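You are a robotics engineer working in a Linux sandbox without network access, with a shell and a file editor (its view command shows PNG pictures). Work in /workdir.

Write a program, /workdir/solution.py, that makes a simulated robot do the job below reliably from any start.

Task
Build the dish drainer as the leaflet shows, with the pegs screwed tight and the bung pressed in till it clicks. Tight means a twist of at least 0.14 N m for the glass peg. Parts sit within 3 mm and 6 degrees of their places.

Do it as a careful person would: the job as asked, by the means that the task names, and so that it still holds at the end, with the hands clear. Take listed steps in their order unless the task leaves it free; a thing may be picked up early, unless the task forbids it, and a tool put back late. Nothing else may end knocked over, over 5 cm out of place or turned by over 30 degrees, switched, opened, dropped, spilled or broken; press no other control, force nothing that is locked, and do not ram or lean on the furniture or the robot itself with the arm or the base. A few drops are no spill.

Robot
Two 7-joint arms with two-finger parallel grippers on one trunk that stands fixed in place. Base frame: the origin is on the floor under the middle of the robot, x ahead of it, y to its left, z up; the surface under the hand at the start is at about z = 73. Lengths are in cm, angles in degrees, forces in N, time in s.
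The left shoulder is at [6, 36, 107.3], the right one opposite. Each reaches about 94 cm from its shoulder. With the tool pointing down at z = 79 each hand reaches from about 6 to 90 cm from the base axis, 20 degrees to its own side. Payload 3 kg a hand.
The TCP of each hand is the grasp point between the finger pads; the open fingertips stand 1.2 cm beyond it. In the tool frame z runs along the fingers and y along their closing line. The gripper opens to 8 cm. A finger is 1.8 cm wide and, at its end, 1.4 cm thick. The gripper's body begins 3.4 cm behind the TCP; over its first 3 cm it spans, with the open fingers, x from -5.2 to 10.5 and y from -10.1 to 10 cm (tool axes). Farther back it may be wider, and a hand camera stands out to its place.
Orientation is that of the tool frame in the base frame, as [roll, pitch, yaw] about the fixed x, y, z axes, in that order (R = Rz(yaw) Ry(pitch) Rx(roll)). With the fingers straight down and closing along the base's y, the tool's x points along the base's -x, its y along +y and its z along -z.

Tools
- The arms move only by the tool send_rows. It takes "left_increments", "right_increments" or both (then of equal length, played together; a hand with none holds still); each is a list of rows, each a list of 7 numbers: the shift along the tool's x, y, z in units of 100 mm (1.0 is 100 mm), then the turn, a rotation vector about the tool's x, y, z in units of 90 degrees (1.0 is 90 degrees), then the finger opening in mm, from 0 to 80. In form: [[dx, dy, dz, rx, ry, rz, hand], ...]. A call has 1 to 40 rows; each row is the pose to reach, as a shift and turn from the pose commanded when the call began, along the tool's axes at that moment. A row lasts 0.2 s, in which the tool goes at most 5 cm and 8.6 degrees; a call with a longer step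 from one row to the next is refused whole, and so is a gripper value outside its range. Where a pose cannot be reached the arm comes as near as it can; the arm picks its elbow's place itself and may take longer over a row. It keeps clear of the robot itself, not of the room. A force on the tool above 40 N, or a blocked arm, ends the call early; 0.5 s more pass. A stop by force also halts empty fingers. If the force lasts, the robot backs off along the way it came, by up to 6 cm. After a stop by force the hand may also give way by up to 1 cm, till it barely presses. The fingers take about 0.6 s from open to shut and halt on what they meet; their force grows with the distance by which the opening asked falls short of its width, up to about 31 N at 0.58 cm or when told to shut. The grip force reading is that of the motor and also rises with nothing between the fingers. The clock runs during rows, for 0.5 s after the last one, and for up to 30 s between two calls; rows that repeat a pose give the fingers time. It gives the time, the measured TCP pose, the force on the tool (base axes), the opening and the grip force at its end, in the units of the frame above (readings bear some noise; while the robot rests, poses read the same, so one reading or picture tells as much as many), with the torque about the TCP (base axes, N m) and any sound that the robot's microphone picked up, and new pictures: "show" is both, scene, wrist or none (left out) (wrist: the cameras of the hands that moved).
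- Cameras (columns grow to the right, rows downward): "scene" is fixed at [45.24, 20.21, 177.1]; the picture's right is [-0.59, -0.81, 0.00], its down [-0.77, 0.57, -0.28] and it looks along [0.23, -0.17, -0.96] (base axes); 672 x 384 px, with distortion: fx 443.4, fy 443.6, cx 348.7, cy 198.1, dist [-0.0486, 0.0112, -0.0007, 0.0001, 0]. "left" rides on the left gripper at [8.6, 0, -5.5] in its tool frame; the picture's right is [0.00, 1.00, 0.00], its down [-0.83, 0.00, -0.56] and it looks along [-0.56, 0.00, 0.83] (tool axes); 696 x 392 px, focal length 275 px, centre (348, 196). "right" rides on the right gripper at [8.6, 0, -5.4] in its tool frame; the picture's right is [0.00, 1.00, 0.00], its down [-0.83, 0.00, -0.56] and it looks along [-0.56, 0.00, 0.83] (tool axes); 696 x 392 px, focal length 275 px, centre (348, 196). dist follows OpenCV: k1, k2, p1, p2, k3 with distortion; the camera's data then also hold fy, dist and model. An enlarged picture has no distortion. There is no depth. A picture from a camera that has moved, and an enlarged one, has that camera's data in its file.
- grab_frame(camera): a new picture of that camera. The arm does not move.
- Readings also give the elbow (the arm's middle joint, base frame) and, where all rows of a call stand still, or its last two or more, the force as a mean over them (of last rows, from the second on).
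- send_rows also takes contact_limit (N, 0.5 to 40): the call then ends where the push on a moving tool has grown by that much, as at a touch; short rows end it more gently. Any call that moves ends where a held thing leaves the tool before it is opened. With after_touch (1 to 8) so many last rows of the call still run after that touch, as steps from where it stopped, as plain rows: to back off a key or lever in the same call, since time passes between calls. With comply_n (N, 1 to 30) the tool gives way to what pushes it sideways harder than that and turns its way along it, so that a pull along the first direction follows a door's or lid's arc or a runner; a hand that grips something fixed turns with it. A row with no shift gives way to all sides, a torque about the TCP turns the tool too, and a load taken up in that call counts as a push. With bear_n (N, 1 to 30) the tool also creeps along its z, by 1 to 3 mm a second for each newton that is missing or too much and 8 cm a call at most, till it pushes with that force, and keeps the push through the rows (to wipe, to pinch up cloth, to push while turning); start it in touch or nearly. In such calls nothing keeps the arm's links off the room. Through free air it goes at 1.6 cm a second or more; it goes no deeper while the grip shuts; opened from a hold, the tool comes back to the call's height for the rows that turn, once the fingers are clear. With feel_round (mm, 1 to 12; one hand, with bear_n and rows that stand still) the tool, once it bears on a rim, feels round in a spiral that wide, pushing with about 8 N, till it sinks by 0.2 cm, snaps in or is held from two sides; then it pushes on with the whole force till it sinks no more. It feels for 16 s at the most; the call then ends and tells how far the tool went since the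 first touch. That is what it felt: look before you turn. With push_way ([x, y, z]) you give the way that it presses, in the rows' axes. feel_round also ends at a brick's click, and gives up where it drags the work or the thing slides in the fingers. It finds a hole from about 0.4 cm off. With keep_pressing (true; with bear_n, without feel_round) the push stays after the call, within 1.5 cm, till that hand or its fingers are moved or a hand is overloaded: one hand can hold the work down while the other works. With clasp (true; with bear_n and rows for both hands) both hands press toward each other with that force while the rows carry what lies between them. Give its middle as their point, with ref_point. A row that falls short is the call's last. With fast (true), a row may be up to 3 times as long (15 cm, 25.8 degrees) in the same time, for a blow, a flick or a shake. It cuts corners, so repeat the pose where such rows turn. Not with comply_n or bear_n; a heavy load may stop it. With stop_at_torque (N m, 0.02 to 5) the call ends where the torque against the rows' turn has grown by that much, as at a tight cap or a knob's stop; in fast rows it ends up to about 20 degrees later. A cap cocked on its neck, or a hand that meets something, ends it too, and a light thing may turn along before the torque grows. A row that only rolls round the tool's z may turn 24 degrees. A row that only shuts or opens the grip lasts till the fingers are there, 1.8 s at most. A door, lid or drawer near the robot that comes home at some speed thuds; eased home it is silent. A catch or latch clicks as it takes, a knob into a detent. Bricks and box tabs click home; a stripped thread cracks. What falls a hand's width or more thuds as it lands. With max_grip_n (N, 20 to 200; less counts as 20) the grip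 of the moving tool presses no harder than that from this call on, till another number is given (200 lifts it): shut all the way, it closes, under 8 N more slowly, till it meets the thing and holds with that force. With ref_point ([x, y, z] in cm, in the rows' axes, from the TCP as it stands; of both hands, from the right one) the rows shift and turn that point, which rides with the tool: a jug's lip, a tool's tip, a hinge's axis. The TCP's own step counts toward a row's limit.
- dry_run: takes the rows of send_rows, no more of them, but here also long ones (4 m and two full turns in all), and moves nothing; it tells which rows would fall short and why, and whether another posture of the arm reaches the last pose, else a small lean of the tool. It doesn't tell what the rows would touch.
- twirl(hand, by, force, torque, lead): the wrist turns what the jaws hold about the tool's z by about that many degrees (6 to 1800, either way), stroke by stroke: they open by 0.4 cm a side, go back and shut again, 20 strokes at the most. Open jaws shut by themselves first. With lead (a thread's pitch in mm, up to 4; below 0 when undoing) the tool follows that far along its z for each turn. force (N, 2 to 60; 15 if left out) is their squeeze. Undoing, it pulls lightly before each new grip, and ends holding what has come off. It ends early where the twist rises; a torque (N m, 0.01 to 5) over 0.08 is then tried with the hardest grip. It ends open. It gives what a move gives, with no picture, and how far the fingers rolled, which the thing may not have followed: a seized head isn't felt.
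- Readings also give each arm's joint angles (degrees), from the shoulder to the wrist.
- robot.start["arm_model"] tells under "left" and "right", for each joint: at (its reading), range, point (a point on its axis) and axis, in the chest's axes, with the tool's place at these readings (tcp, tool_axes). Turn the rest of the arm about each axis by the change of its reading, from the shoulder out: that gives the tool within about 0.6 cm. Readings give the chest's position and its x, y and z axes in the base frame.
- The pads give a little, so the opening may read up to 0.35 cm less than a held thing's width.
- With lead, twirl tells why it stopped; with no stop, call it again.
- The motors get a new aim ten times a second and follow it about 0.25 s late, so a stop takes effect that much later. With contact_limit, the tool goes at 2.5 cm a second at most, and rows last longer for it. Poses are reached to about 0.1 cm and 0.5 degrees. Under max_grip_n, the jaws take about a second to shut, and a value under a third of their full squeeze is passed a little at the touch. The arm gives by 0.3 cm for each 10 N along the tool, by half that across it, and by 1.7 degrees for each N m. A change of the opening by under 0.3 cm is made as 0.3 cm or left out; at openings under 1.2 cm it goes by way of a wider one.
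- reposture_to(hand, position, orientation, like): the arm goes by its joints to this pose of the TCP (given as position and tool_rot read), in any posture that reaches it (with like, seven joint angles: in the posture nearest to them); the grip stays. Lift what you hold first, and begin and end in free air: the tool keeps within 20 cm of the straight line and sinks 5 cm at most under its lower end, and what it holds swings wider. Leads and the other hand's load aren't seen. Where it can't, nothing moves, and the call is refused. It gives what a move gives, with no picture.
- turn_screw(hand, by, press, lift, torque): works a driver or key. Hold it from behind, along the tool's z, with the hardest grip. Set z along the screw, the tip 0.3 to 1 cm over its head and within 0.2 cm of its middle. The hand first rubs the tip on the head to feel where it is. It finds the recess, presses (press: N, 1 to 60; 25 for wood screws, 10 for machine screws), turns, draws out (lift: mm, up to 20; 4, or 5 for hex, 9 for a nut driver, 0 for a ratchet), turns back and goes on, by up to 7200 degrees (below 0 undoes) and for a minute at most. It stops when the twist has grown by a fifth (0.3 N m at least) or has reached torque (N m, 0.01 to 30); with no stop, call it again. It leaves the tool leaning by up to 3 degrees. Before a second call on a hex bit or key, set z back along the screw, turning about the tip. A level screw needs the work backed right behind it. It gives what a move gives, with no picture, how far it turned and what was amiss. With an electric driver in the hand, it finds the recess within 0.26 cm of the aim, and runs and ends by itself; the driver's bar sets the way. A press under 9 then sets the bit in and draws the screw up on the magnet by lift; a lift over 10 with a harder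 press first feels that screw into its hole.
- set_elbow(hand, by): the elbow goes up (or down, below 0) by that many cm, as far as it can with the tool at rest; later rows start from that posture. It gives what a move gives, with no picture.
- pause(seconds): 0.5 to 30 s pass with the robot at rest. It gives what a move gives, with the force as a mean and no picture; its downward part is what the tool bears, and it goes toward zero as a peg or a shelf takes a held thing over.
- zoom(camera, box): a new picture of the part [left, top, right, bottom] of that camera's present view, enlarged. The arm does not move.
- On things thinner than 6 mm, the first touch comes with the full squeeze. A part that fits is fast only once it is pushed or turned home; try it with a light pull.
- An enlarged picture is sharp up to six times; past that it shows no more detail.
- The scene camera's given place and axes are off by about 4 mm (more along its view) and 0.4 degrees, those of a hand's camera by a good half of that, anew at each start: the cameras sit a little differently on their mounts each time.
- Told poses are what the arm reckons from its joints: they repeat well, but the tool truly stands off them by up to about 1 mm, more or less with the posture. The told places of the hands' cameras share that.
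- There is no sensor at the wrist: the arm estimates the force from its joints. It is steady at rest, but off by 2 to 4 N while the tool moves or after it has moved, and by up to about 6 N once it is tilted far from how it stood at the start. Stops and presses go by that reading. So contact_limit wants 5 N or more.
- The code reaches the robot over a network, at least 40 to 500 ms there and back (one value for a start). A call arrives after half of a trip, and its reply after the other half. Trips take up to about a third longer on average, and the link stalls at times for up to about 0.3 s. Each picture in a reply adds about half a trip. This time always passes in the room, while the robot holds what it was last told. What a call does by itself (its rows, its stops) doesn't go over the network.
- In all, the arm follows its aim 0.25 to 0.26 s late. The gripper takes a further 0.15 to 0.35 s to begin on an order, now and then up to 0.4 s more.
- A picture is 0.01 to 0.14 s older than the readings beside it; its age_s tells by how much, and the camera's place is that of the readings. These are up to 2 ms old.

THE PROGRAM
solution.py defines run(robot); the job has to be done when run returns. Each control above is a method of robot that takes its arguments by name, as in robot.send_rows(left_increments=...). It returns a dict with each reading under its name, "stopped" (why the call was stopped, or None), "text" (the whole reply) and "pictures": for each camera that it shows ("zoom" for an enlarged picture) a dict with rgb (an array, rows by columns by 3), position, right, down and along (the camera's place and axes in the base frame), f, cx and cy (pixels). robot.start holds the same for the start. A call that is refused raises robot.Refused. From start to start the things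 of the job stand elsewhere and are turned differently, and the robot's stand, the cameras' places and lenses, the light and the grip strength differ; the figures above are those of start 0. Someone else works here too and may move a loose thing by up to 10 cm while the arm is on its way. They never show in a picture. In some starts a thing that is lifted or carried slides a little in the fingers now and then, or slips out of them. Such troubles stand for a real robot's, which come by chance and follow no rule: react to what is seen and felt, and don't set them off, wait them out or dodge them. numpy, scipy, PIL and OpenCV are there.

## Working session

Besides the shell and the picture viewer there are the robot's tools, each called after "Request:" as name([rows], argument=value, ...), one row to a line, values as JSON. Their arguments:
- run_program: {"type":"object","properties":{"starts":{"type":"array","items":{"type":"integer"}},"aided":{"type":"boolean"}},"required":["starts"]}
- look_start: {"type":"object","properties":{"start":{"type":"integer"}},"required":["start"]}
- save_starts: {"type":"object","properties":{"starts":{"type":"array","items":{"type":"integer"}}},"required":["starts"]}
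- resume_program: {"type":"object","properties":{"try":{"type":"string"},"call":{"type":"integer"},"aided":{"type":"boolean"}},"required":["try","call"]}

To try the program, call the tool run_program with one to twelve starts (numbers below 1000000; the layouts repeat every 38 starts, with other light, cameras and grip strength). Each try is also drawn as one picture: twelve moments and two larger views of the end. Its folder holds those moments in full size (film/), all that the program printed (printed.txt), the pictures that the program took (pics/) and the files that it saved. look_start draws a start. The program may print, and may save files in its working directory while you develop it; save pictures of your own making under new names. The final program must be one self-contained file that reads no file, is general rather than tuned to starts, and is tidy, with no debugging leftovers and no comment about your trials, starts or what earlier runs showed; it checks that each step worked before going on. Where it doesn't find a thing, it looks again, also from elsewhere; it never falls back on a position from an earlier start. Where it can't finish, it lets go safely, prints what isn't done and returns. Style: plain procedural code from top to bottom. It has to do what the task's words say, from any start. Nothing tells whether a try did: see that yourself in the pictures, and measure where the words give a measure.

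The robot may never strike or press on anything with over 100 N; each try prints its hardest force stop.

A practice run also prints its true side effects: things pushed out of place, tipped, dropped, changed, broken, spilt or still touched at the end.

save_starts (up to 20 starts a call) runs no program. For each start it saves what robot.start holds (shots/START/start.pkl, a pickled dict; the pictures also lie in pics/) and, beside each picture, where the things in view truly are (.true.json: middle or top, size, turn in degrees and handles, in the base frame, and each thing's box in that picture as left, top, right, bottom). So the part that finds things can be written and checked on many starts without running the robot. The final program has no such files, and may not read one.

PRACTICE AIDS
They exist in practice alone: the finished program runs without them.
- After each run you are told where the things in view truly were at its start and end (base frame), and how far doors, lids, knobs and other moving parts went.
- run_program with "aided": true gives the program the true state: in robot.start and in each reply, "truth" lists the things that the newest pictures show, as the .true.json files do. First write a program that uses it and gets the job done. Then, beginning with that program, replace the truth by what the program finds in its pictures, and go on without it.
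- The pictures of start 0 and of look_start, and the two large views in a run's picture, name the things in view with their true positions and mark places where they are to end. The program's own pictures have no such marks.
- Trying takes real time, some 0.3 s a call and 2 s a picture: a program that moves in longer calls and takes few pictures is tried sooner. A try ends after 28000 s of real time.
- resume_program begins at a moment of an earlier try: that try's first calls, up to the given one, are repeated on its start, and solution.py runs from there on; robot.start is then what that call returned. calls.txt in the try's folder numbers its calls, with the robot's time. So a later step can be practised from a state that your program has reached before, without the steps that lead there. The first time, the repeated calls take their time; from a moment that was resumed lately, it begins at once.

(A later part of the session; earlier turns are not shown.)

Request:
run_program(starts=[0,2,3,4,5,8,9,10,13,15,17,19], aided=true)

```text
start 0: the program ran to its end; ended at 898 s after 522 calls; force stops 0; side effects: none; picture: runs/017_start0/film.png
truly, at the start (base frame, cm): beech rail middle [72.5, -22.7, 75.0], turned 0.0 degrees; beech rail middle [80.1, -30.2, 75.0], turned 5.0 degrees; plate hoop middle [79.5, 32.9, 78.8], turned -90.0 degrees; plate hoop middle [79.5, 29.7, 78.8], turned -90.0 degrees; plate hoop middle [79.5, 26.5, 78.8], turned -90.0 degrees; plate hoop middle [79.5, 23.3, 78.8], turned -90.0 degrees; plate hoop middle [79.5, 20.1, 78.8], turned -90.0 degrees; cutlery holder middle [61.3, 32.1, 78.5], turned -29.0 degrees; cutlery divider middle [64.2, 21.3, 79.2], turned -90.0 degrees; glass peg middle [61.0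, -35.0, 78.3], turned 90.0 degrees; glass peg middle [66.8, -35.0, 78.3], turned 90.0 degrees; glass peg middle [72.6, -35.0, 78.3], turned 90.0 degrees; glass peg middle [78.4, -35.0, 78.3], turned 90.0 degrees; drain bung middle [75.4, -38.7, 75.1], turned 101.0 degrees; drainer base middle [71.5, -1.5, 76.2], turned -90.0 degrees; grey parts board middle [72.5, -1.5, 74.8], turned -90.0 degrees
truly, at the end (base frame, cm): beech rail middle [77.1, 2.5, 76.6], turned -90.0 degrees; beech rail middle [66.1, 2.5, 76.6], turned 90.0 degrees; plate hoop middle [71.5, -3.8, 80.6], turned -90.0 degrees; plate hoop middle [71.5, -0.6, 80.6], turned -90.0 degrees; plate hoop middle [61.2, 20.8, 74.3], turned 128.0 degrees; plate hoop middle [71.5, 5.8, 80.6], turned -90.0 degrees; plate hoop middle [71.5, 9.0, 80.6], turned -90.0 degrees; cutlery holder middle [74.3, -13.0, 79.1], turned 90.0 degrees; cutlery divider middle [64.2, 26.6, 75.8], turned -159.0 degrees; glass peg middle [77.1, 12.8, 82.1], turned -86.0 degrees; glass peg middle [77.1, -7.8, 82.2], turned 164.0 degrees; glass peg middle [66.1, -7.8, 82.2], turned 174.0 degrees; glass peg middle [66.1, 12.8, 82.2], turned -162.0 degrees; drain bung middle [65.7, -13.2, 75.9], turned 41.0 degrees; bottle pump middle [60.1, 72.0, 79.6], turned 0.0 degrees; palm brush middle [68.0, 72.5, 77.4], turned 90.0 degrees
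['hoop', 'divider']

start 2: the program ran to its end; ended at 1567 s after 769 calls; force stops 0; side effects: none; picture: runs/017_start2/film.png
truly, at the start (base frame, cm): beech rail middle [77.5, -17.7, 75.0], turned 0.0 degrees; beech rail middle [77.5, -23.5, 75.0], turned 0.0 degrees; plate hoop middle [84.5, 37.9, 78.8], turned -90.0 degrees; plate hoop middle [84.5, 34.7, 78.8], turned -90.0 degrees; plate hoop middle [84.5, 31.5, 78.8], turned -90.0 degrees; plate hoop middle [84.5, 28.3, 78.8], turned -90.0 degrees; plate hoop middle [84.5, 25.1, 78.8], turned -90.0 degrees; cutlery holder middle [70.2, 38.6, 78.5], turned 152.0 degrees; cutlery divider middle [69.2, 26.3, 79.2], turned -90.0 degrees; glass peg middle [66.0, -30.0, 78.3], turned 90.0 degrees; glass peg middle [71.8, -30.0, 78.3], turned 90.0 degrees; glass peg middle [77.6, -30.0, 78.3], turned 90.0 degrees; glass peg middle [83.4, -30.0, 78.3], turned 90.0 degrees; drain bung middle [92.0, -30.6, 75.1], turned -76.0 degrees; bottle pump middle [65.0, 77.0, 79.6], turned 0.0 degrees
truly, at the end (base frame, cm): beech rail middle [77.8, 7.1, 76.6], turned 90.0 degrees; beech rail middle [66.8, 7.0, 76.6], turned 90.0 degrees; plate hoop middle [81.4, 30.9, 75.6], turned -68.0 degrees; plate hoop middle [72.3, 3.9, 80.6], turned -90.0 degrees; plate hoop middle [72.2, 13.5, 80.6], turned -90.0 degrees; plate hoop middle [84.5, 28.3, 78.8], turned -90.0 degrees; plate hoop middle [72.2, 7.1, 80.6], turned -90.0 degrees; cutlery holder middle [75.2, -8.4, 79.1], turned 90.0 degrees; cutlery divider middle [72.3, 31.9, 74.2], turned -178.0 degrees; glass peg middle [77.8, -3.2, 82.2], turned -53.0 degrees; glass peg middle [66.8, -3.3, 82.2], turned 177.0 degrees; glass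 peg middle [77.7, 17.4, 82.1], turned -98.0 degrees; glass peg middle [66.7, 17.3, 82.2], turned -158.0 degrees; drain bung middle [66.6, -8.7, 75.9], turned 60.0 degrees; bottle pump middle [65.0, 77.0, 79.6], turned 0.0 degrees
['hoop', 'hoop', 'divider']

start 3: the program ran to its end; ended at 1170 s after 601 calls; force stops 0; side effects: none; picture: runs/017_start3/film.png
truly, at the start (base frame, cm): beech rail middle [67.5, -12.7, 75.0], turned 0.0 degrees; beech rail middle [67.5, -18.5, 75.0], turned 0.0 degrees; plate hoop middle [74.5, 42.9, 78.8], turned -90.0 degrees; plate hoop middle [74.5, 39.7, 78.8], turned -90.0 degrees; plate hoop middle [74.5, 36.5, 78.8], turned -90.0 degrees; plate hoop middle [74.5, 33.3, 78.8], turned -90.0 degrees; plate hoop middle [74.5, 30.1, 78.8], turned -90.0 degrees; cutlery holder middle [61.9, 41.6, 78.5], turned 1.0 degrees; cutlery divider middle [59.2, 31.3, 79.2], turned -90.0 degrees; glass peg middle [56.0, -25.0, 78.3], turned 90.0 degrees; glass peg middle [61.8, -25.0, 78.3], turned 90.0 degrees; glass peg middle [67.6, -25.0, 78.3], turned 90.0 degrees; glass peg middle [73.4, -25.0, 78.3], turned 90.0 degrees; drain bung middle [77.4, -23.6, 75.1], turned 1.0 degrees; grey parts board middle [67.5, 8.5, 74.8], turned -90.0 degrees; drainer base middle [66.5, 8.5, 76.2], turned -90.0 degrees
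truly, at the end (base frame, cm): beech rail middle [71.9, 12.4, 76.6], turned -90.0 degrees; beech rail middle [60.9, 12.5, 76.6], turned 90.0 degrees; plate hoop middle [66.3, 12.4, 80.6], turned -90.0 degrees; plate hoop middle [74.5, 39.0, 80.3], turned -90.0 degrees; plate hoop middle [66.3, 6.1, 80.6], turned -90.0 degrees; plate hoop middle [66.4, 18.9, 80.6], turned -90.0 degrees; plate hoop middle [66.3, 15.7, 80.6], turned -90.0 degrees; cutlery holder middle [69.2, -3.0, 79.1], turned -90.0 degrees; cutlery divider middle [59.1, 31.3, 79.2], turned -90.0 degrees; glass peg middle [60.9, 22.8, 82.2], turned -160.0 degrees; glass peg middle [71.9, 22.7, 82.1], turned -99.0 degrees; glass peg middle [60.9, 2.2, 82.2], turned 167.0 degrees; glass peg middle [71.9, 2.1, 82.2], turned 168.0 degrees; drain bung middle [60.6, -3.2, 75.9], turned -97.0 degrees
['hoop', 'divider']

start 4: the program ran to its end; ended at 886 s after 471 calls; force stops 0; side effects: none; picture: runs/017_start4/film.png
truly, at the start (base frame, cm): beech rail middle [67.5, -17.7, 75.0], turned 0.0 degrees; beech rail middle [80.8, -25.2, 75.0], turned 178.0 degrees; plate hoop middle [74.5, 37.9, 78.8], turned -90.0 degrees; plate hoop middle [74.5, 34.7, 78.8], turned -90.0 degrees; plate hoop middle [74.5, 31.5, 78.8], turned -90.0 degrees; plate hoop middle [74.5, 28.3, 78.8], turned -90.0 degrees; plate hoop middle [74.5, 25.1, 78.8], turned -90.0 degrees; cutlery holder middle [50.2, 42.0, 78.1], turned -43.0 degrees; cutlery divider middle [59.2, 26.3, 79.2], turned -90.0 degrees; glass peg middle [56.0, -30.0, 78.3], turned 90.0 degrees; glass peg middle [61.8, -30.0, 78.3], turned 90.0 degrees; glass peg middle [67.6, -30.0, 78.3], turned 90.0 degrees; glass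 peg middle [73.4, -30.0, 78.3], turned 90.0 degrees; drain bung middle [83.7, -35.8, 74.1], turned -137.0 degrees; grey parts board middle [67.5, 3.5, 74.8], turned -90.0 degrees; drainer base middle [66.5, 3.5, 76.2], turned -90.0 degrees
truly, at the end (base frame, cm): beech rail middle [61.1, 7.7, 76.6], turned 89.0 degrees; beech rail middle [72.1, 7.5, 76.6], turned -91.0 degrees; plate hoop middle [66.5, 1.2, 80.6], turned -91.0 degrees; plate hoop middle [74.5, 34.7, 78.8], turned -90.0 degrees; plate hoop middle [66.5, 4.4, 80.6], turned -91.0 degrees; plate hoop middle [66.5, 7.2, 80.6], turned -91.0 degrees; plate hoop middle [68.9, 11.4, 76.5], turned -79.0 degrees; cutlery holder middle [69.1, -7.9, 79.1], turned 89.0 degrees; cutlery divider middle [69.1, -7.8, 80.2], turned -91.0 degrees; glass peg middle [72.2, 17.8, 82.1], turned -88.0 degrees; glass peg middle [61.2, 18.0, 82.2], turned -179.0 degrees; glass peg middle [72.0, -2.8, 82.2], turned 175.0 degrees; glass peg middle [61.0, -2.6, 82.2], turned 179.0 degrees; drain bung middle [60.6, -8.0, 75.9], turned 19.0 degrees
['hoop', 'hoop']

start 5: the program ran to its end; ended at 1017 s after 560 calls; force stops 0; side effects: none; picture: runs/017_start5/film.png
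truly, at the start (base frame, cm): beech rail middle [67.5, -27.7, 75.0], turned 0.0 degrees; beech rail middle [67.5, -33.5, 75.0], turned 0.0 degrees; plate hoop middle [74.5, 27.9, 78.8], turned -90.0 degrees; plate hoop middle [74.5, 24.7, 78.8], turned -90.0 degrees; plate hoop middle [74.5, 21.5, 78.8], turned -90.0 degrees; plate hoop middle [74.5, 18.3, 78.8], turned -90.0 degrees; plate hoop middle [74.5, 15.1, 78.8], turned -90.0 degrees; cutlery holder middle [62.4, 32.8, 78.3], turned 155.0 degrees; cutlery divider middle [59.2, 16.3, 79.2], turned -90.0 degrees; glass peg middle [56.0, -40.0, 78.3], turned 90.0 degrees; glass peg middle [61.8, -40.0, 78.3], turned 90.0 degrees; glass peg middle [67.6, -40.0, 78.3], turned 90.0 degrees; glass peg middle [73.4, -40.0, 78.3], turned 90.0 degrees; drain bung middle [83.4, -39.9, 74.2], turned 109.0 degrees; bottle pump middle [55.1, 67.0, 79.6], turned 0.0 degrees; palm brush middle [63.0, 67.5, 77.4], turned 90.0 degrees
truly, at the end (base frame, cm): beech rail middle [71.6, -3.4, 76.6], turned 90.0 degrees; beech rail middle [60.6, -3.4, 76.6], turned 90.0 degrees; plate hoop middle [66.1, -9.7, 80.6], turned -90.0 degrees; plate hoop middle [66.1, -6.6, 80.6], turned -89.0 degrees; plate hoop middle [66.1, -3.3, 80.6], turned -90.0 degrees; plate hoop middle [66.2, -0.1, 80.6], turned -90.0 degrees; plate hoop middle [66.1, 2.7, 80.6], turned -90.0 degrees; cutlery holder middle [68.9, -18.8, 79.1], turned 90.0 degrees; cutlery divider middle [68.9, -18.8, 80.2], turned 90.0 degrees; glass peg middle [60.5, 6.9, 82.2], turned -164.0 degrees; glass peg middle [60.6, -13.7, 82.2], turned 176.0 degrees; glass peg middle [71.6, -13.7, 82.2], turned 163.0 degrees; glass peg middle [71.5, 6.9, 82.1], turned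 -119.0 degrees; drain bung middle [60.4, -19.1, 75.9], turned -162.0 degrees; bottle pump middle [55.1, 67.0, 79.6], turned 0.0 degrees; palm brush middle [63.0, 67.5, 77.4], turned 90.0 degrees
[]

start 8: the program ran to its end; ended at 1051 s after 550 calls; force stops 0; side effects: none; picture: runs/017_start8/film.png
truly, at the start (base frame, cm): beech rail middle [67.5, -27.7, 75.0], turned 0.0 degrees; beech rail middle [57.6, -47.1, 74.1], turned -3.0 degrees; plate hoop middle [74.5, 27.9, 78.8], turned -90.0 degrees; plate hoop middle [74.5, 24.7, 78.8], turned -90.0 degrees; plate hoop middle [74.5, 21.5, 78.8], turned -90.0 degrees; plate hoop middle [74.5, 18.3, 78.8], turned -90.0 degrees; plate hoop middle [74.5, 15.1, 78.8], turned -90.0 degrees; cutlery holder middle [53.0, 26.7, 78.5], turned -156.0 degrees; cutlery divider middle [59.2, 16.3, 79.2], turned -90.0 degrees; glass peg middle [56.0, -40.0, 78.3], turned 90.0 degrees; glass peg middle [61.8, -40.0, 78.3], turned 90.0 degrees; glass peg middle [67.6, -40.0, 78.3], turned 90.0 degrees; glass peg middle [73.4, -40.0, 78.3], turned 90.0 degrees; drain bung middle [84.1, -46.6, 74.2], turned -144.0 degrees; grey parts board middle [67.5, -6.5, 74.8], turned -90.0 degrees; drainer base middle [66.5, -6.5, 76.2], turned -90.0 degrees
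truly, at the end (base frame, cm): beech rail middle [72.2, -2.9, 76.6], turned 90.0 degrees; beech rail middle [61.2, -2.8, 76.6], turned -91.0 degrees; plate hoop middle [66.6, -9.2, 80.6], turned -90.0 degrees; plate hoop middle [66.7, -6.0, 80.6], turned -90.0 degrees; plate hoop middle [74.6, 28.5, 74.3], turned -126.0 degrees; plate hoop middle [66.8, 0.4, 80.6], turned -90.0 degrees; plate hoop middle [66.8, 3.6, 80.6], turned -90.0 degrees; cutlery holder middle [69.4, -18.4, 79.1], turned 90.0 degrees; cutlery divider middle [69.4, -18.4, 80.2], turned 90.0 degrees; glass peg middle [61.3, 7.5, 82.2], turned -156.0 degrees; glass peg middle [61.2, -13.1, 82.2], turned -168.0 degrees; glass peg middle [72.2, -13.2, 82.2], turned 170.0 degrees; glass peg middle [72.3, 7.4, 82.1], turned -131.0 degrees; drain bung middle [60.8, -18.5, 75.9], turned -104.0 degrees; bottle pump middle [55.1, 67.0, 79.6], turned 0.0 degrees; palm brush middle [63.0, 67.5, 77.4], turned 90.0 degrees
['hoop']

start 9: the program ran to its end; ended at 925 s after 534 calls; force stops 0; side effects: none; picture: runs/017_start9/film.png
truly, at the start (base frame, cm): beech rail middle [77.5, -12.7, 75.0], turned 0.0 degrees; beech rail middle [77.5, -18.5, 75.0], turned 0.0 degrees; plate hoop middle [84.5, 42.9, 78.8], turned -90.0 degrees; plate hoop middle [84.5, 39.7, 78.8], turned -90.0 degrees; plate hoop middle [84.5, 36.5, 78.8], turned -90.0 degrees; plate hoop middle [84.5, 33.3, 78.8], turned -90.0 degrees; plate hoop middle [84.5, 30.1, 78.8], turned -90.0 degrees; cutlery holder middle [65.0, 45.5, 78.5], turned 10.0 degrees; cutlery divider middle [69.2, 31.3, 79.2], turned -90.0 degrees; glass peg middle [66.0, -25.0, 78.3], turned 90.0 degrees; glass peg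 middle [71.8, -25.0, 78.3], turned 90.0 degrees; glass peg middle [77.6, -25.0, 78.3], turned 90.0 degrees; glass peg middle [83.4, -25.0, 78.3], turned 90.0 degrees; drain bung middle [64.5, -29.1, 75.1], turned -125.0 degrees; drainer base middle [76.5, 8.5, 76.2], turned -90.0 degrees; grey parts board middle [77.5, 8.5, 74.8], turned -90.0 degrees
truly, at the end (base frame, cm): beech rail middle [76.5, 12.3, 76.6], turned 90.0 degrees; beech rail middle [65.5, 12.2, 76.6], turned 90.0 degrees; plate hoop middle [70.9, 18.6, 80.6], turned -90.0 degrees; plate hoop middle [71.0, 12.3, 80.6], turned -90.0 degrees; plate hoop middle [70.9, 15.4, 80.6], turned -90.0 degrees; plate hoop middle [71.0, 5.9, 80.6], turned -90.0 degrees; plate hoop middle [71.0, 9.0, 80.6], turned -90.0 degrees; cutlery holder middle [73.9, -3.2, 79.1], turned 90.0 degrees; cutlery divider middle [73.9, -3.2, 80.2], turned -90.0 degrees; glass peg middle [59.9, -11.6, 73.9], turned 14.0 degrees; glass peg middle [76.5, 22.5, 82.1], turned -107.0 degrees; glass peg middle [76.6, 1.9, 82.2], turned 179.0 degrees; glass peg middle [65.6, 1.9, 82.2], turned 168.0 degrees; drain bung middle [65.3, -3.5, 75.9], turned 83.0 degrees; bottle pump middle [65.0, 82.0, 79.6], turned 0.0 degrees
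['peg']

start 10: the program ran to its end; ended at 1040 s after 589 calls; force stops 0; side effects: none; picture: runs/017_start10/film.png
truly, at the start (base frame, cm): beech rail middle [70.9, -23.2, 75.0], turned -177.0 degrees; beech rail middle [73.6, -29.2, 75.0], turned -173.0 degrees; plate hoop middle [74.5, 32.9, 78.8], turned -90.0 degrees; plate hoop middle [74.5, 29.7, 78.8], turned -90.0 degrees; plate hoop middle [74.5, 26.5, 78.8], turned -90.0 degrees; plate hoop middle [74.5, 23.3, 78.8], turned -90.0 degrees; plate hoop middle [74.5, 20.1, 78.8], turned -90.0 degrees; cutlery holder middle [55.4, 31.6, 78.5], turned -172.0 degrees; cutlery divider middle [59.2, 21.3, 79.2], turned -90.0 degrees; glass peg middle [56.0, -35.0, 78.3], turned 90.0 degrees; glass peg middle [61.8, -35.0, 78.3], turned 90.0 degrees; glass peg middle [67.6, -35.0, 78.3], turned 90.0 degrees; glass peg middle [73.4, -35.0, 78.3], turned 90.0 degrees; drain bung middle [79.3, -35.0, 75.2], turned 90.0 degrees; bottle pump middle [55.1, 72.0, 79.6], turned 0.0 degrees; palm brush middle [63.0, 72.5, 77.4], turned 90.0 degrees
truly, at the end (base frame, cm): beech rail middle [72.3, 2.2, 76.6], turned -89.0 degrees; beech rail middle [61.3, 2.1, 76.6], turned -89.0 degrees; plate hoop middle [66.9, -4.2, 80.6], turned -89.0 degrees; plate hoop middle [66.8, -1.1, 80.6], turned -89.0 degrees; plate hoop middle [66.8, 2.2, 80.6], turned -89.0 degrees; plate hoop middle [66.8, 5.0, 80.6], turned -89.0 degrees; plate hoop middle [66.8, 8.2, 80.6], turned -89.0 degrees; cutlery holder middle [69.8, -13.4, 79.1], turned -89.0 degrees; cutlery divider middle [69.8, -13.5, 80.2], turned 91.0 degrees; glass peg middle [72.2, 12.5, 82.1], turned -87.0 degrees; glass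 peg middle [61.2, 12.3, 82.2], turned -170.0 degrees; glass peg middle [72.5, -8.1, 82.2], turned 158.0 degrees; glass peg middle [61.5, -8.2, 82.2], turned -171.0 degrees; drain bung middle [61.2, -13.6, 75.9], turned 101.0 degrees; bottle pump middle [55.1, 72.0, 79.6], turned 0.0 degrees; palm brush middle [63.0, 72.5, 77.4], turned 90.0 degrees
[]

start 13: the program ran to its end; ended at 964 s after 548 calls; force stops 0; side effects: none; picture: runs/017_start13/film.png
truly, at the start (base frame, cm): beech rail middle [62.1, -18.3, 75.0], turned -175.0 degrees; beech rail middle [67.5, -23.5, 75.0], turned 0.0 degrees; plate hoop middle [74.5, 37.9, 78.8], turned -90.0 degrees; plate hoop middle [74.5, 34.7, 78.8], turned -90.0 degrees; plate hoop middle [74.5, 31.5, 78.8], turned -90.0 degrees; plate hoop middle [74.5, 28.3, 78.8], turned -90.0 degrees; plate hoop middle [74.5, 25.1, 78.8], turned -90.0 degrees; cutlery holder middle [54.7, 34.6, 78.5], turned 75.0 degrees; cutlery divider middle [59.2, 26.3, 79.2], turned -90.0 degrees; glass peg middle [56.0, -30.0, 78.3], turned 90.0 degrees; glass peg middle [61.8, -30.0, 78.3], turned 90.0 degrees; glass peg middle [67.6, -30.0, 78.3], turned 90.0 degrees; glass peg middle [73.4, -30.0, 78.3], turned 90.0 degrees; drain bung middle [81.6, -38.3, 74.1], turned 100.0 degrees; grey parts board middle [67.5, 3.5, 74.8], turned -90.0 degrees; drainer base middle [66.5, 3.5, 76.2], turned -90.0 degrees
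truly, at the end (base frame, cm): beech rail middle [71.8, 7.7, 76.6], turned 90.0 degrees; beech rail middle [60.8, 7.7, 76.6], turned 90.0 degrees; plate hoop middle [78.3, 40.5, 73.8], turned 15.0 degrees; plate hoop middle [71.5, 34.9, 75.7], turned -144.0 degrees; plate hoop middle [66.2, 7.7, 80.6], turned -90.0 degrees; plate hoop middle [66.2, 10.9, 80.6], turned -90.0 degrees; plate hoop middle [66.3, 14.1, 80.6], turned -90.0 degrees; cutlery holder middle [68.9, -7.8, 79.1], turned 90.0 degrees; cutlery divider middle [68.9, -7.9, 80.2], turned -90.0 degrees; glass peg middle [71.9, 17.9, 82.1], turned -96.0 degrees; glass peg middle [69.4, 9.3, 75.5], turned -3.0 degrees; glass peg middle [60.7, -2.6, 82.2], turned 168.0 degrees; glass peg middle [71.7, -2.7, 82.2], turned 169.0 degrees; drain bung middle [60.4, -8.0, 75.9], turned 86.0 degrees
['peg', 'hoop', 'hoop']

start 15: the program ran to its end; ended at 1071 s after 527 calls; force stops 1, the hardest at 40 N; side effects: none; picture: runs/017_start15/film.png
truly, at the start (base frame, cm): beech rail middle [77.5, -27.7, 75.0], turned 0.0 degrees; beech rail middle [77.5, -33.5, 75.0], turned 0.0 degrees; plate hoop middle [84.5, 27.9, 78.8], turned -90.0 degrees; plate hoop middle [84.5, 24.7, 78.8], turned -90.0 degrees; plate hoop middle [84.5, 21.5, 78.8], turned -90.0 degrees; plate hoop middle [84.5, 18.3, 78.8], turned -90.0 degrees; plate hoop middle [84.5, 15.1, 78.8], turned -90.0 degrees; cutlery holder middle [61.1, 30.0, 78.3], turned -159.0 degrees; cutlery divider middle [69.2, 16.3, 79.2], turned -90.0 degrees; glass peg middle [66.0, -40.0, 78.3], turned 90.0 degrees; glass peg middle [71.8, -40.0, 78.3], turned 90.0 degrees; glass peg middle [77.6, -40.0, 78.3], turned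 90.0 degrees; glass peg middle [83.4, -40.0, 78.3], turned 90.0 degrees; drain bung middle [78.0, -47.0, 74.2], turned 1.0 degrees; bottle pump middle [65.1, 67.0, 79.6], turned 0.0 degrees; palm brush middle [73.0, 67.5, 77.4], turned 90.0 degrees
truly, at the end (base frame, cm): beech rail middle [80.0, -2.8, 76.6], turned 89.0 degrees; beech rail middle [69.0, -2.6, 76.6], turned 89.0 degrees; plate hoop middle [74.4, -9.1, 80.6], turned -91.0 degrees; plate hoop middle [74.5, -5.9, 80.6], turned -91.0 degrees; plate hoop middle [74.5, -2.7, 80.6], turned -91.0 degrees; plate hoop middle [74.6, 0.5, 80.6], turned -91.0 degrees; plate hoop middle [88.4, 18.6, 75.6], turned -84.0 degrees; cutlery holder middle [77.0, -18.2, 79.1], turned -91.0 degrees; cutlery divider middle [69.2, 16.3, 79.2], turned -90.0 degrees; glass peg middle [80.1, 7.5, 82.1], turned -94.0 degrees; glass peg middle [68.8, -13.0, 82.2], turned 165.0 degrees; glass peg middle [79.8, -13.1, 82.2], turned 176.0 degrees; glass peg middle [69.1, 7.6, 82.2], turned -179.0 degrees; drain bung middle [68.5, -18.4, 75.9], turned -68.0 degrees; bottle pump middle [65.1, 67.0, 79.6], turned 0.0 degrees
['hoop', 'divider']

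start 17: the program ran to its end; ended at 1217 s after 612 calls; force stops 0; side effects: none; picture: runs/017_start17/film.png
truly, at the start (base frame, cm): beech rail middle [73.8, -22.9, 75.0], turned 0.0 degrees; beech rail middle [72.5, -28.5, 75.0], turned 0.0 degrees; plate hoop middle [79.5, 32.9, 78.8], turned -90.0 degrees; plate hoop middle [79.5, 29.7, 78.8], turned -90.0 degrees; plate hoop middle [79.5, 26.5, 78.8], turned -90.0 degrees; plate hoop middle [79.5, 23.3, 78.8], turned -90.0 degrees; plate hoop middle [79.5, 20.1, 78.8], turned -90.0 degrees; cutlery holder middle [61.9, 30.2, 78.5], turned -135.0 degrees; cutlery divider middle [64.2, 21.3, 79.2], turned -90.0 degrees; glass peg middle [61.0, -35.0, 78.3], turned 90.0 degrees; glass peg middle [66.8, -35.0, 78.3], turned 90.0 degrees; glass peg middle [72.6, -35.0, 78.3], turned 90.0 degrees; glass peg middle [78.4, -35.0, 78.3], turned 90.0 degrees; drain bung middle [62.0, -43.4, 74.1], turned 56.0 degrees; drainer base middle [71.5, -1.5, 76.2], turned -90.0 degrees; grey parts board middle [72.5, -1.5, 74.8], turned -90.0 degrees
truly, at the end (base frame, cm): beech rail middle [77.1, 2.1, 76.6], turned 90.0 degrees; beech rail middle [66.1, 2.1, 76.6], turned 90.0 degrees; plate hoop middle [71.6, -4.6, 80.6], turned -90.0 degrees; plate hoop middle [71.6, -1.0, 80.6], turned -90.0 degrees; plate hoop middle [71.6, 2.2, 80.6], turned -90.0 degrees; plate hoop middle [71.6, 8.6, 80.6], turned -90.0 degrees; plate hoop middle [71.6, 5.4, 80.6], turned -90.0 degrees; cutlery holder middle [74.5, -13.3, 79.1], turned -90.0 degrees; cutlery divider middle [74.5, -13.3, 80.2], turned 90.0 degrees; glass peg middle [77.1, 12.4, 82.1], turned -84.0 degrees; glass peg middle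 [66.2, -8.2, 82.2], turned 171.0 degrees; glass peg middle [77.2, -8.2, 82.2], turned -68.0 degrees; glass peg middle [66.1, 12.4, 82.2], turned -174.0 degrees; drain bung middle [65.9, -13.6, 75.9], turned -119.0 degrees; bottle pump middle [60.1, 72.0, 79.6], turned 0.0 degrees; palm brush middle [68.0, 72.5, 77.4], turned 90.0 degrees
[]

start 19: the program ran to its end; ended at 1196 s after 572 calls; force stops 0; side effects: none; picture: runs/017_start19/film.png
truly, at the start (base frame, cm): beech rail middle [77.5, -17.7, 75.0], turned 0.0 degrees; beech rail middle [77.5, -23.5, 75.0], turned 0.0 degrees; plate hoop middle [84.5, 37.9, 78.8], turned -90.0 degrees; plate hoop middle [84.5, 34.7, 78.8], turned -90.0 degrees; plate hoop middle [84.5, 31.5, 78.8], turned -90.0 degrees; plate hoop middle [84.5, 28.3, 78.8], turned -90.0 degrees; plate hoop middle [84.5, 25.1, 78.8], turned -90.0 degrees; cutlery holder middle [68.0, 40.0, 78.5], turned -85.0 degrees; cutlery divider middle [69.2, 26.3, 79.2], turned -90.0 degrees; glass peg middle [66.0, -30.0, 78.3], turned 90.0 degrees; glass peg middle [71.8, -30.0, 78.3], turned 90.0 degrees; glass peg middle [77.6, -30.0, 78.3], turned 90.0 degrees; glass peg middle [83.4, -30.0, 78.3], turned 90.0 degrees; drain bung middle [93.2, -37.0, 74.2], turned 17.0 degrees; drainer base middle [76.5, 3.5, 76.2], turned -90.0 degrees; grey parts board middle [77.5, 3.5, 74.8], turned -90.0 degrees
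truly, at the end (base frame, cm): beech rail middle [77.4, 7.4, 76.6], turned 90.0 degrees; beech rail middle [66.4, 7.5, 76.6], turned 90.0 degrees; plate hoop middle [71.8, 1.0, 80.6], turned -90.0 degrees; plate hoop middle [71.9, 4.3, 80.6], turned -90.0 degrees; plate hoop middle [71.9, 7.4, 80.6], turned -90.0 degrees; plate hoop middle [81.8, 22.4, 76.0], turned -146.0 degrees; plate hoop middle [82.5, 22.6, 75.9], turned 177.0 degrees; cutlery holder middle [74.5, -8.1, 79.1], turned 90.0 degrees; cutlery divider middle [74.6, -8.1, 80.2], turned 90.0 degrees; glass peg middle [77.4, 17.7, 82.1], turned -101.0 degrees; glass peg middle [66.3, -2.8, 82.2], turned 171.0 degrees; glass peg middle [77.3, -2.9, 82.2], turned 160.0 degrees; glass peg middle [66.4, 17.8, 82.2], turned -162.0 degrees; drain bung middle [66.0, -8.2, 75.9], turned 171.0 degrees; bottle pump middle [65.1, 77.0, 79.6], turned 0.0 degrees
['hoop', 'hoop']
```

```bash
cd /workdir; for s in 0 2 3 4 5 8 9 10 13 15 17 19; do echo "== $s"; grep -h "DROP [a-z]* at\|LANDED\|LOST\|STEP.*False\|Error" runs/017_start$s/log.txt | grep -v "LOST.* None" | cut -d' ' -f2- | sed 's/abs \[[^]]*\]//; s/  */ /g' | awk '/DROP/{printf "%s%s %s d%s", (NR>1?"\n":""), $1,$3,$5; next} /LANDED/{$1="";$2="";$3="";printf " ->%s", $0; next} {printf " | %s", substr($0,1,24)} END{print ""}'; done
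```

```text
== 0
#137 peg d2.1 ->   [ 1.11 -33.63 4.33] yaw 90.0 tilt 0 [74.0, 82.6]
#204 hoop d8.8 ->   [ 8.01 34.27 4.83] yaw -90.0 tilt 0 [74.4, 83.2]
#272 hoop d13.2 ->   [-10.29 22.17 0.33] yaw 128.0 tilt 90 [74.0, 74.6] | #311 STEP 8 hoop False
#360 bung d8.5 ->   [ 3.71 -37.33 1.13] yaw 101.0 tilt 0 [74.0, 76.2]
#412 holder d12.2 ->   [-28.49 -8.33 3.53] yaw -150.0 tilt 0 [73.0, 82.0]
#464 divider d12.6 ->   [-7.29 27.97 1.83] yaw -159.0 tilt 105 [74.0, 77.5] | #521 STEP 13 divider Fal
== 2
#118 peg d9.6 ->   [ -2.59 -18.53 2. ] yaw 129.0 tilt 75 [73.6, 78.3]
#253 hoop d12.9 ->   [ 4.81 27.47 1.7 ] yaw -68.0 tilt 72 [74.0, 77.3] | #281 STEP 6 hoop False | #318 LOST hoop stopped i | #555 STEP 9 hoop False
#686 holder d11.8 ->   [-6.39 35.07 4.6 ] yaw 151.0 tilt 0 [74.0, 83.0]
#740 divider d13.4 ->   [-4.19 28.37 0.3 ] yaw -178.0 tilt 90 [74.0, 74.4] | #768 STEP 13 divider Fal
== 3
#149 peg d10.1 ->   [ 0.13 -29.96 4.34] yaw 92.0 tilt 0 [74.0, 82.6]
#244 hoop d6.1 ->   [ 8.03 30.24 6.34] yaw -90.0 tilt 13 [76.0, 84.7] | #274 STEP 7 hoop False
#282 hoop d1.7 ->   [ 8.03 34.44 4.84] yaw -90.0 tilt 0 [74.4, 83.2]
#373 bung d13.7 ->   [ 6.13 -26.36 1.14] yaw -22.0 tilt 0 [74.0, 76.2]
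#424 holder d4.1 ->   [-3.57 33.34 4.54] yaw -2.0 tilt 0 [74.0, 83.0] | #599 STEP 13 divider Fal
== 4
#84 peg d11.9 ->   [ 2.55 -26.03 4.3 ] yaw 99.0 tilt 0 [74.0, 82.6]
#261 hoop d13.5 ->   [ 8.05 31.17 4.8 ] yaw -90.0 tilt 0 [74.4, 83.2] | #289 STEP 9 hoop False | #290 STEP 10 hoop False
#304 bung d5.5 ->   [ 17.55 -39.33 0.1 ] yaw -134.0 tilt 0 [73.0, 75.2]
#356 holder d7.3 ->   [-14.95 40.87 3.5 ] yaw -69.0 tilt 0 [73.0, 82.0] | #389 LOST holder stopped
#429 divider d1.7 ->   [-7.15 22.67 5.2 ] yaw -90.0 tilt 4 [74.0, 84.4]
== 5
#140 peg d7.6 ->   [ -4.73 -33.45 4.24] yaw 91.0 tilt 0 [74.0, 82.6]
#208 hoop d13.2 ->   [ 0.57 27.05 4.34] yaw -37.0 tilt 4 [74.0, 82.8]
#273 hoop d10.2 ->   [ 7.97 28.05 4.74] yaw -90.0 tilt 0 [74.4, 83.2]
#365 bung d2.2 ->   [ 15.67 -30.55 1.14] yaw -100.0 tilt 90 [73.5, 76.8]
#445 holder d1.6 ->   [-4.33 40.85 4.14] yaw 152.0 tilt 8 [73.0, 83.3]
#512 divider d6.3 ->   [-7.23 22.85 5.14] yaw -90.0 tilt 4 [74.0, 84.4]
== 8
#125 peg d7.7 ->   [ 7.59 -32.65 4.42] yaw 87.0 tilt 17 [73.9, 82.9]
#216 hoop d2.4 ->   [ 7.99 34.35 4.82] yaw -90.0 tilt 0 [74.4, 83.2]
#284 hoop d13.7 ->   [ 8.09 34.95 0.32] yaw -126.0 tilt 90 [74.0, 74.6] | #312 STEP 8 hoop False
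#372 bung d1.8 ->   [ 8.89 -46.45 0.22] yaw 36.0 tilt 90 [72.5, 75.8]
#453 holder d8.5 ->   [-13.41 33.05 4.52] yaw -156.0 tilt 0 [74.0, 83.0]
#507 divider d0.7 ->   [-7.21 22.75 5.22] yaw -90.0 tilt 4 [74.0, 84.4]
== 9
#139 peg d12.6 ->   [-16.61 -20.13 -0.09] yaw 14.0 tilt 90 [72.8, 75.0] | #221 STEP 5 peg False
#230 hoop d5.9 ->   [ 7.99 24.77 4.81] yaw -90.0 tilt 0 [74.4, 83.2]
#324 hoop d6.8 ->   [ 7.99 34.37 4.81] yaw -90.0 tilt 0 [74.4, 83.2]
#383 bung d8.2 ->   [-18.51 -30.23 0.11] yaw 153.0 tilt 0 [73.0, 75.2]
#435 holder d4.2 ->   [-11.21 36.97 4.51] yaw 10.0 tilt 0 [74.0, 83.0]
#491 divider d4.2 ->   [-7.21 22.77 5.21] yaw -90.0 tilt 4 [74.0, 84.4]
== 10
#84 peg d5.9 ->   [ 1.14 -33.35 4.34] yaw 90.0 tilt 0 [74.0, 82.6]
#256 hoop d3.0 ->   [ 8.04 24.85 4.84] yaw -90.0 tilt 0 [74.4, 83.2]
#308 hoop d10.4 ->   [ 8.04 21.85 4.84] yaw -90.0 tilt 3 [74.4, 83.2]
#369 bung d3.5 ->   [ 12.94 -33.45 1.24] yaw 90.0 tilt 0 [74.1, 76.3]
#484 holder d3.9 ->   [-2.36 32.45 4.54] yaw -172.0 tilt 0 [74.0, 83.0]
#543 divider d2.9 ->   [-7.16 22.95 5.24] yaw -90.0 tilt 4 [74.0, 84.4]
== 13
#168 peg d5.7 ->   [ -4.68 -33.41 4.34] yaw 89.0 tilt 0 [74.0, 82.6] | #211 LOST peg stopped in | #225 STEP 5 peg False
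#234 hoop d11.7 | #254 STEP 6 hoop False
#262 hoop d2.2 ->   [12.02 36.89 -0.16] yaw 16.0 tilt 92 [72.9, 74.8] | #293 STEP 7 hoop False
#360 bung d9.1
#449 holder d1.4 ->   [-10.38 31.59 4.54] yaw 71.0 tilt 0 [74.0, 83.0]
#502 divider d2.1 ->   [-7.18 22.79 5.24] yaw -90.0 tilt 4 [74.0, 84.4]
== 15
#168 peg d2.7 ->   [ 6.88 -33.55 4.31] yaw 90.0 tilt 0 [74.0, 82.6]
#250 hoop d2.4 ->   [ 7.98 28.05 4.81] yaw -90.0 tilt 0 [74.4, 83.2]
#316 hoop d10.8 ->   [11.88 25.05 1.61] yaw -84.0 tilt 72 [74.0, 77.3] | #343 STEP 10 hoop False
#360 bung d7.8 ->   [ -0.22 -35.95 1.21] yaw -18.0 tilt 90 [73.8, 76.6]
#420 holder d10.8 ->   [-17.02 25.75 4.11] yaw -130.0 tilt 8 [73.0, 83.3] | #526 STEP 13 divider Fal
== 17
#89 peg d2.4 ->   [-16.51 12.39 0.44] yaw 134.0 tilt 82 [72.9, 76.0]
#229 hoop d4.0 ->   [ 7.99 34.39 4.84] yaw -90.0 tilt 0 [74.4, 83.2]
#281 hoop d10.7 ->   [ 7.99 31.19 4.84] yaw -90.0 tilt 0 [74.4, 83.2]
#389 bung d3.4 ->   [ -9.61 -41.91 0.14] yaw 56.0 tilt 180 [73.0, 75.2]
#468 holder d13.9 ->   [-18.81 25.89 3.24] yaw -96.0 tilt 90 [73.0, 81.4]
#566 divider d9.6 ->   [-7.31 22.79 5.24] yaw -90.0 tilt 1 [74.0, 84.4]
== 19
#114 peg d0.7 ->   [-20.99 8.2 3.31] yaw 125.0 tilt 0 [73.0, 81.6] | #149 LOST peg stopped in | #236 LOST peg stopped in
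#329 hoop d8.7 ->   [ 5.81 18.2 2.61] yaw 164.0 tilt 90 [73.9, 79.4] | #355 STEP 9 hoop False
#363 hoop d8.5 ->   [ 5.31 18.7 2.01] yaw -129.0 tilt 75 [73.9, 78.2] | #389 STEP 10 hoop False
#470 holder d1.5 ->   [-7.59 36.4 4.51] yaw -84.0 tilt 0 [74.0, 83.0]
#527 divider d5.1 ->   [-7.29 22.9 5.21] yaw -90.0 tilt 3 [74.0, 84.4]
```

```bash
cd /workdir; cat ev.sh; for s in 3 15; do echo "== $s"; grep -n "divider" runs/017_start$s/log.txt | cut -c1-190 | tail -22; done
```

```text
#!/bin/bash
# ev.sh RUN_startS [pattern] : event lines
grep -E "${2:-STEP|LOST|in place|insert|leg |Trace|Error|clear way|in hand|slid|socket|pressed|take |heard}" runs/$1/log.txt | sed -E 's/ +/ /g; s/\[ /[/g; s/ \]/]/g; s/ q \[[^]]*\]//; s/ T \[[^]]*\]//; s/-0\. /0 /g; s/0\.([ ]|\])/0\1/g; s/stopped in row ([0-9]+) \([a-z]+ hand\): the force on the tool changed by as much as was asked[^|]*/TOUCH \1/' | cut -d' ' -f2- | cut -c1-${3:-130}
== 3
33:20.9 #21 find divider 0.78 [ 88.16 -15.24  73.17] [ 1.   -0.03 -0.  ] yaw 88.5
858:1164.7 #599 STEP 13 divider False
== 15
33:25.5 #21 find divider 0.70
60:73.8 #40 find divider 1.33 [69.01 16.41 79.38] [0.04 0.01 1.  ] yaw 91.0
736:1039.8 #509 leg divider left 21.6 True [  68.53   16.43   84.78    0.47  -42.95    0.   -178.89] [  76.42  -18.23   85.58   -0.64  -45.      0.   -180.81]
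741:1047.6 #513 take divider left q0.40 [-0.17  0.1  -0.   -0.02 -0.    0.13] [68.73 16.21 74.19]
749:1055.6 #519 find divider 1.63 [69.19 16.44 79.19] [ 0. -0.  1.] yaw 89.9
757:1066.6 #526 find divider 1.32 [69.31 16.42 79.19] [ 0. -0.  1.] yaw 90.0
758:1066.6 #526 STEP 13 divider False
```

```bash
cd /workdir; echo == 4; grep -v "pic \| [lr] [0-9]* \[" runs/017_start4/log.txt | awk '{n=substr($2,2)+0; if(n>=248 && n<=291) print}' | cut -c1-150; echo == 9; grep -v "pic \| [lr] [0-9]* \[" runs/017_start9/log.txt | awk '{n=substr($2,2)+0; if(n>=133 && n<=222) print}' | grep -v "base q\|socket\|in hand\|insert" | cut -c1-150
```

```text
== 4
506.6 #249 insert hoop short 0.11 of 1.4
508.6 #250 insert pushed short 0.12 0
513.2 #254 base q1.00 [-0.   -0.03  0.03 -0.    0.    0.01] [ 0.24  0.19 -0.    0.    0.    0.01]
513.2 #254 in place hoop q0.97 [-0.   -0.02 -0.15  0.45 -0.01  0.  ]
513.2 #254 STEP 8 hoop True
513.2 #254 CHECKPOINT s8 call 254
513.2 #254 leg hoop left 4.9 True [74.28 25.01 83.06  0.    0.   -0.   -0.29] [66.69 10.42 84.73  0.    0.   -0.   -0.07]
515.5 #256 take hoop left q0.91 [ 0.1   0.04 -0.01 -0.08  0.05  0.16] [74.39 25.05 74.52]
523.5 #261 DROP hoop at 13.5 [68.66 14.06 88.9 ]
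525.7 #263 LOST hoop None
531.8 #269 LANDED hoop [ 8.05 31.17  4.8 ] abs [74.5, 34.7, 78.8] yaw -90.0 tilt 0 [74.4, 83.2]
540.4 #276 CHECKPOINT d276 call 276
548.5 #283 find hoop 0.70
556.6 #289 find hoop 0.70
556.6 #289 STEP 9 hoop False
556.6 #289 CHECKPOINT s9 call 289
560.0 #290 STEP 10 hoop False
560.0 #290 CHECKPOINT s10 call 290
== 9
260.0 #134 take peg right q0.91 [-0.02 -0.03 -0.    0.13  0.09  0.27] [ 66.01 -24.94  74.  ]
267.4 #139 DROP peg at 12.6 [ 58.43 -10.95  82.82]
269.5 #141 LOST peg None
275.3 #147 LANDED peg [-16.61 -20.13  -0.09] abs [59.9, -11.6, 73.9] yaw 14.0 tilt 90 [72.8, 75.0]
283.1 #154 CHECKPOINT d154 call 154
289.4 #160 find peg 1.47 [ 59.93 -11.77  73.91] [-0.24  0.97 -0.  ] yaw 13.6
297.4 #166 find peg 1.67 [ 60.01 -11.78  73.91] [-0.24  0.97  0.  ] yaw 13.7
297.4 #166 leg peg right 8.1 False [ 71.74 -24.92  81.5   -0.    -0.     0.     7.88] [55.5   0.54 80.49  0.   -0.    0.   30.  ]
302.4 #168 take peg right q0.88 [-0.03 -0.03 -0.    0.12  0.08  0.07] [ 71.76 -24.95  74.  ]
316.5 #178 leg peg left 4.1 True [ 55.5    0.54  80.49  -0.    -0.     0.   -30.  ] [ 76.51  22.04  85.52  -0.    -0.     0.   -14.24]
322.2 #181 take peg left q0.81 [-0.01  0.07 -0.01 -0.05  0.07 -3.79] [55.46  0.6  72.98]
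357.2 #194 in place peg q0.84 [-0.02  0.02 -0.17 -0.34 -0.39 -0.  ]
361.9 #197 take peg left q0.83 [-0.09  0.18  0.03 -0.13  0.2  -2.6 ] [76.6  22.23 77.65]
388.1 #204 STEP 3 peg True
388.1 #204 CHECKPOINT s3 call 204
388.1 #204 leg peg right 4.9 True [ 83.28 -24.93  81.5   -0.    -0.     0.    12.92] [65.79  1.35 85.52 -0.   -0.    0.   30.42]
393.2 #207 take peg right q0.91 [-0.03 -0.11 -0.    0.07  0.06 -0.25] [ 83.39 -24.96  74.  ]
427.9 #221 in place peg q0.74 [ 0.    0.    0.08  0.15 -0.    0.01]
427.9 #221 STEP 4 peg True
427.9 #221 CHECKPOINT s4 call 221
427.9 #221 STEP 5 peg False
427.9 #221 CHECKPOINT s5 call 221
```

```bash
cd /workdir; grep "find hoop" runs/017_start4/log.txt | cut -c1-120 | head -14; for k in rail peg hoop bung holder divider; do echo $k; grep -h "find $k" runs/01[67]_start*/log.txt | grep "\[" | awk '{print $5}' | sort -n | head -14 | tr '\n' ' '; echo; done; grep "find \(hoop\|divider\|holder\) 0.70$" runs/01[67]_start*/log.txt | grep -v "#2[01] " | awk '{n=substr($2,2)+0; if(n<50) print}' | cut -c1-100; sed -n 1,140p src/20_vision.py
```

```text
21.2 #21 find hoop 0.70
63.5 #38 find hoop 1.06 [74.31 28.19 78.8 ] [-0. -0.  1.] yaw 179.7
63.5 #38 find hoop 1.06 [74.28 25.01 78.79] [ 0. -0.  1.] yaw -0.3
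63.5 #38 find hoop 0.94 [74.33 31.37 78.8 ] [ 0. -0.  1.] yaw 180.0
63.5 #38 find hoop 0.91 [74.33 37.74 78.83] [ 0. -0.  1.] yaw 0.0
63.5 #38 find hoop 0.70
196.3 #105 find hoop 0.70
430.2 #202 find hoop 0.70
438.0 #208 find hoop 0.70
548.5 #283 find hoop 0.70
556.6 #289 find hoop 0.70
626.4 #326 find hoop 0.92 [71.24 -8.95 74.88] [ 0.01 -1.   -0.  ] yaw 0.5
626.4 #326 find hoop 0.70
726.8 #375 find hoop 1.02 [74.24 34.53 78.78] [ 0. -0.  1.] yaw 0.1
rail
1.49 1.91 1.93 1.94 1.94 1.95 1.95 1.96 1.96 1.97 1.97 1.97 1.97 1.98 
peg
1.30 1.30 1.33 1.35 1.35 1.35 1.38 1.39 1.39 1.39 1.40 1.41 1.42 1.42 
hoop
0.79 0.83 0.85 0.89 0.90 0.91 0.91 0.91 0.91 0.92 0.92 0.93 0.93 0.94 
bung
1.43 1.44 1.49 1.51 1.53 1.60 1.61 1.61 1.62 1.63 1.65 1.65 1.66 1.66 
holder
1.02 1.08 1.17 1.19 1.23 1.25 1.27 1.30 1.31 1.31 1.31 1.31 1.31 1.32 
divider
0.74 0.78 1.15 1.20 1.32 1.32 1.33 1.35 1.36 1.38 1.40 1.40 1.41 1.41 
runs/016_start1/log.txt:23.4 #19 find hoop 0.70
runs/016_start1/log.txt:23.4 #19 find holder 0.70
runs/016_start1/log.txt:23.4 #19 find divider 0.70
runs/017_start4/log.txt:63.5 #38 find hoop 0.70
# ---------------------------------------------------------------- pictures

# hue of each material against white, as log red/green and log blue/green, and the spread of each
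HUES = {"wood": (0.32, -0.50, 0.20, 0.20), "mint": (-0.30, -0.18, 0.10, 0.10), "green": (-0.42, -0.27, 0.19, 0.19),
        "orange": (0.75, -0.80, 0.24, 0.50), "board": (-0.14, 0.10, 0.07, 0.07), "white": (0.0, 0.0, 0.08, 0.08)}


def camera_pose(picture):
    T = shift(*picture["position"])
    T[:3, :3] = Rotation.from_matrix(np.c_[picture["right"], picture["down"], picture["along"]]).as_matrix()
    return T


def make_view(hand, picture, width):
    """A picture together with the tool pose and finger opening at which it was taken."""
    return {"hand": hand, "rgb": picture["rgb"].astype(np.float32), "f": picture["f"], "width": width,
            "centre": np.array([picture["cx"], picture["cy"]]) - 0.5,
            "tool": camera_pose(picture) @ inv(S["told_mount"][hand])}


def eye(view):
    return view["tool"] @ S["mount"][view["hand"]]


def project(view, points, camera=None):
    q = carry(inv(eye(view) if camera is None else camera), points)
    return view["centre"] + view["f"] * q[..., :2] / np.maximum(q[..., 2:], 0.5)


def on_level(view, pixels, z):
    """Where the rays through these pixels meet the level z."""
    camera = eye(view)
    flat = (np.asarray(pixels, float) - view["centre"]) / view["f"]
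    rays = np.concatenate([flat, np.ones_like(flat[..., :1])], -1) @ camera[:3, :3].T
    return camera[:3, 3] + rays * (z - camera[2, 3]) / np.minimum(rays[..., 2:], -1e-3)


def white_level(rgb):
    """The colour of the table top, the largest bright area above the fingers."""
    pixels = rgb[:260].reshape(-1, 3).astype(float) + 2
    return np.median(pixels[pixels.sum(1) > np.percentile(pixels.sum(1), 75)], axis=0)


def likeness(hand, rgb, material):
    """How much these colours look like the material, from 0 to 1."""
    c = (rgb + 2) / S["white"][hand]
    level = c[..., 1]
    red, blue = np.log(c[..., 0] / level), np.log(c[..., 2] / level)
    if material == "dark":
        return np.clip((0.45 - c.max(-1)) / 0.15, 0, 1) * np.exp(-(np.hypot(red, blue) / 0.25) ** 4)
    a, b, spread_a, spread_b = HUES[material]
    like = np.exp(-0.7 * np.hypot((red - a) / spread_a, (blue - b) / spread_b) ** 4)
    if material == "white":
        like = like * np.clip((level - 0.3) / 0.15, 0, 1)
    return like


def mask_of(view, material):
    if material not in view:
        rgb = cv2.GaussianBlur(view["rgb"], (0, 0), 0.8)
        view[material] = likeness(view["hand"], rgb, material)
        if material == "dark":  # a rod is darker than what lies on both sides of it, a shadow is not
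            around = cv2.morphologyEx(rgb.sum(2), cv2.MORPH_CLOSE, np.ones((int(view["f"] / 40) * 2 + 1,) * 2))
            view[material] *= np.clip((0.8 - rgb.sum(2) / (around + 1)) / 0.2, 0, 1)
    return view[material]


def hull_of(view, corners):
    pixels = project(view, corners).astype(np.float32)
    order = cv2.convexHull(pixels, returnPoints=False).ravel()
    return pixels[order], order


def paint(view, pieces, grow=0):
    """The pixels that these convex pieces cover."""
    canvas = np.zeros(view["rgb"].shape[:2], np.uint8)
    for corners in pieces:
        if carry(inv(eye(view)), corners)[:, 2].max() > 1:
            cv2.fillConvexPoly(canvas, np.round(hull_of(view, corners)[0] * 4).astype(np.int32), 1, shift=2)
    return cv2.dilate(canvas, np.ones((2 * grow + 1,) * 2, np.uint8)) if grow else canvas


def sample(image, pixels, fill=0):
    pixels = np.asarray(pixels, np.float32)
    out = cv2.remap(image, pixels.reshape(len(pixels), -1, 2), None, cv2.INTER_LINEAR,
                    borderMode=cv2.BORDER_CONSTANT, borderValue=fill)
    return out.reshape(pixels.shape[:-1] + image.shape[2:])


def finger_pieces(width):
    """Pads, finger ends and finger roots, in the tool's frame."""
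    pieces = []
    for side in (-1, 1):
        def slab(y0, y1, z):
            return block((-0.9, 0.9), (side * (width / 2 + y0), side * (width / 2 + y1)), (z,))
        pieces += [np.vstack([slab(0.05, 1.4, 1.2), slab(0.05, 1.4, -0.6)]),
                   np.vstack([slab(0.8, 1.5, -0.6), slab(1.5, 3.0, -3.4)])]
    return pieces


def hidden_mask(view, others=(), grow=4):
    fingers = [carry(view["tool"], piece) for piece in finger_pieces(view["width"])]
    return paint(view, fingers + list(others), grow)


# ---------------------------------------------------------------- fitting shapes to edges

def walk(view, T, starts, ends, inside, gap=7.0):
    """Points about `gap` pixels apart along segments, with their normals away from the pixel `inside`."""
    a, b = project(view, carry(T, starts)), project(view, carry(T, ends))
    length = np.minimum(np.linalg.norm(b - a, axis=1), 3000) + 1e-9
    reached = np.r_[0, np.cumsum(length)]
    at = np.arange(gap / 2, reached[-1], gap)
    k = np.searchsorted(reached, at) - 1
    share = ((at - reached[k]) / length[k])[:, None]
    depth_a, depth_b = (np.maximum(carry(inv(eye(view)) @ T, p[k])[:, 2:], 0.5) for p in (starts, ends))
    share = share * depth_a / (share * depth_a + (1 - share) * depth_b)
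    normals = unit((b - a)[k] @ np.array([[0, 1], [-1, 0]]))
    normals *= np.sign(np.sum(normals * (a[k] - inside), axis=1))[:, None]
    return starts[k] + share * (ends[k] - starts[k]), normals


def outline(view, shape, T, hidden):
    """The shape's visible outline and the rims of its holes: (points, normals, material) in groups."""
    groups = []
    pieces = [carry(T, corners) for corners, _ in shape["pieces"]]
    distances = [np.linalg.norm(piece.mean(0) - eye(view)[:3, 3]) for piece in pieces]
    for i, (corners, material) in enumerate(shape["pieces"]):
        if material is None:
            continue
        hull, order = hull_of(view, pieces[i])
        points, normals = walk(view, T, corners[order], corners[np.roll(order, -1)], hull.mean(0))
        if len(points):
            covered = paint(view, [pieces[j] for j, (_, its) in enumerate(shape["pieces"])
                                   if j != i and (its == material or distances[j] < distances[i])])
            keep = sample(covered, project(view, carry(T, points)) + 2.5 * normals) == 0
            groups.append((points[keep], normals[keep], material))
    for rim, facing, material in shape.get("rims", ()):
        if unit(eye(view)[:3, 3] - carry(T, rim.mean(0))) @ T[:3, :3] @ facing > 0.3:
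            middle = project(view, carry(T, rim.mean(0)))
```

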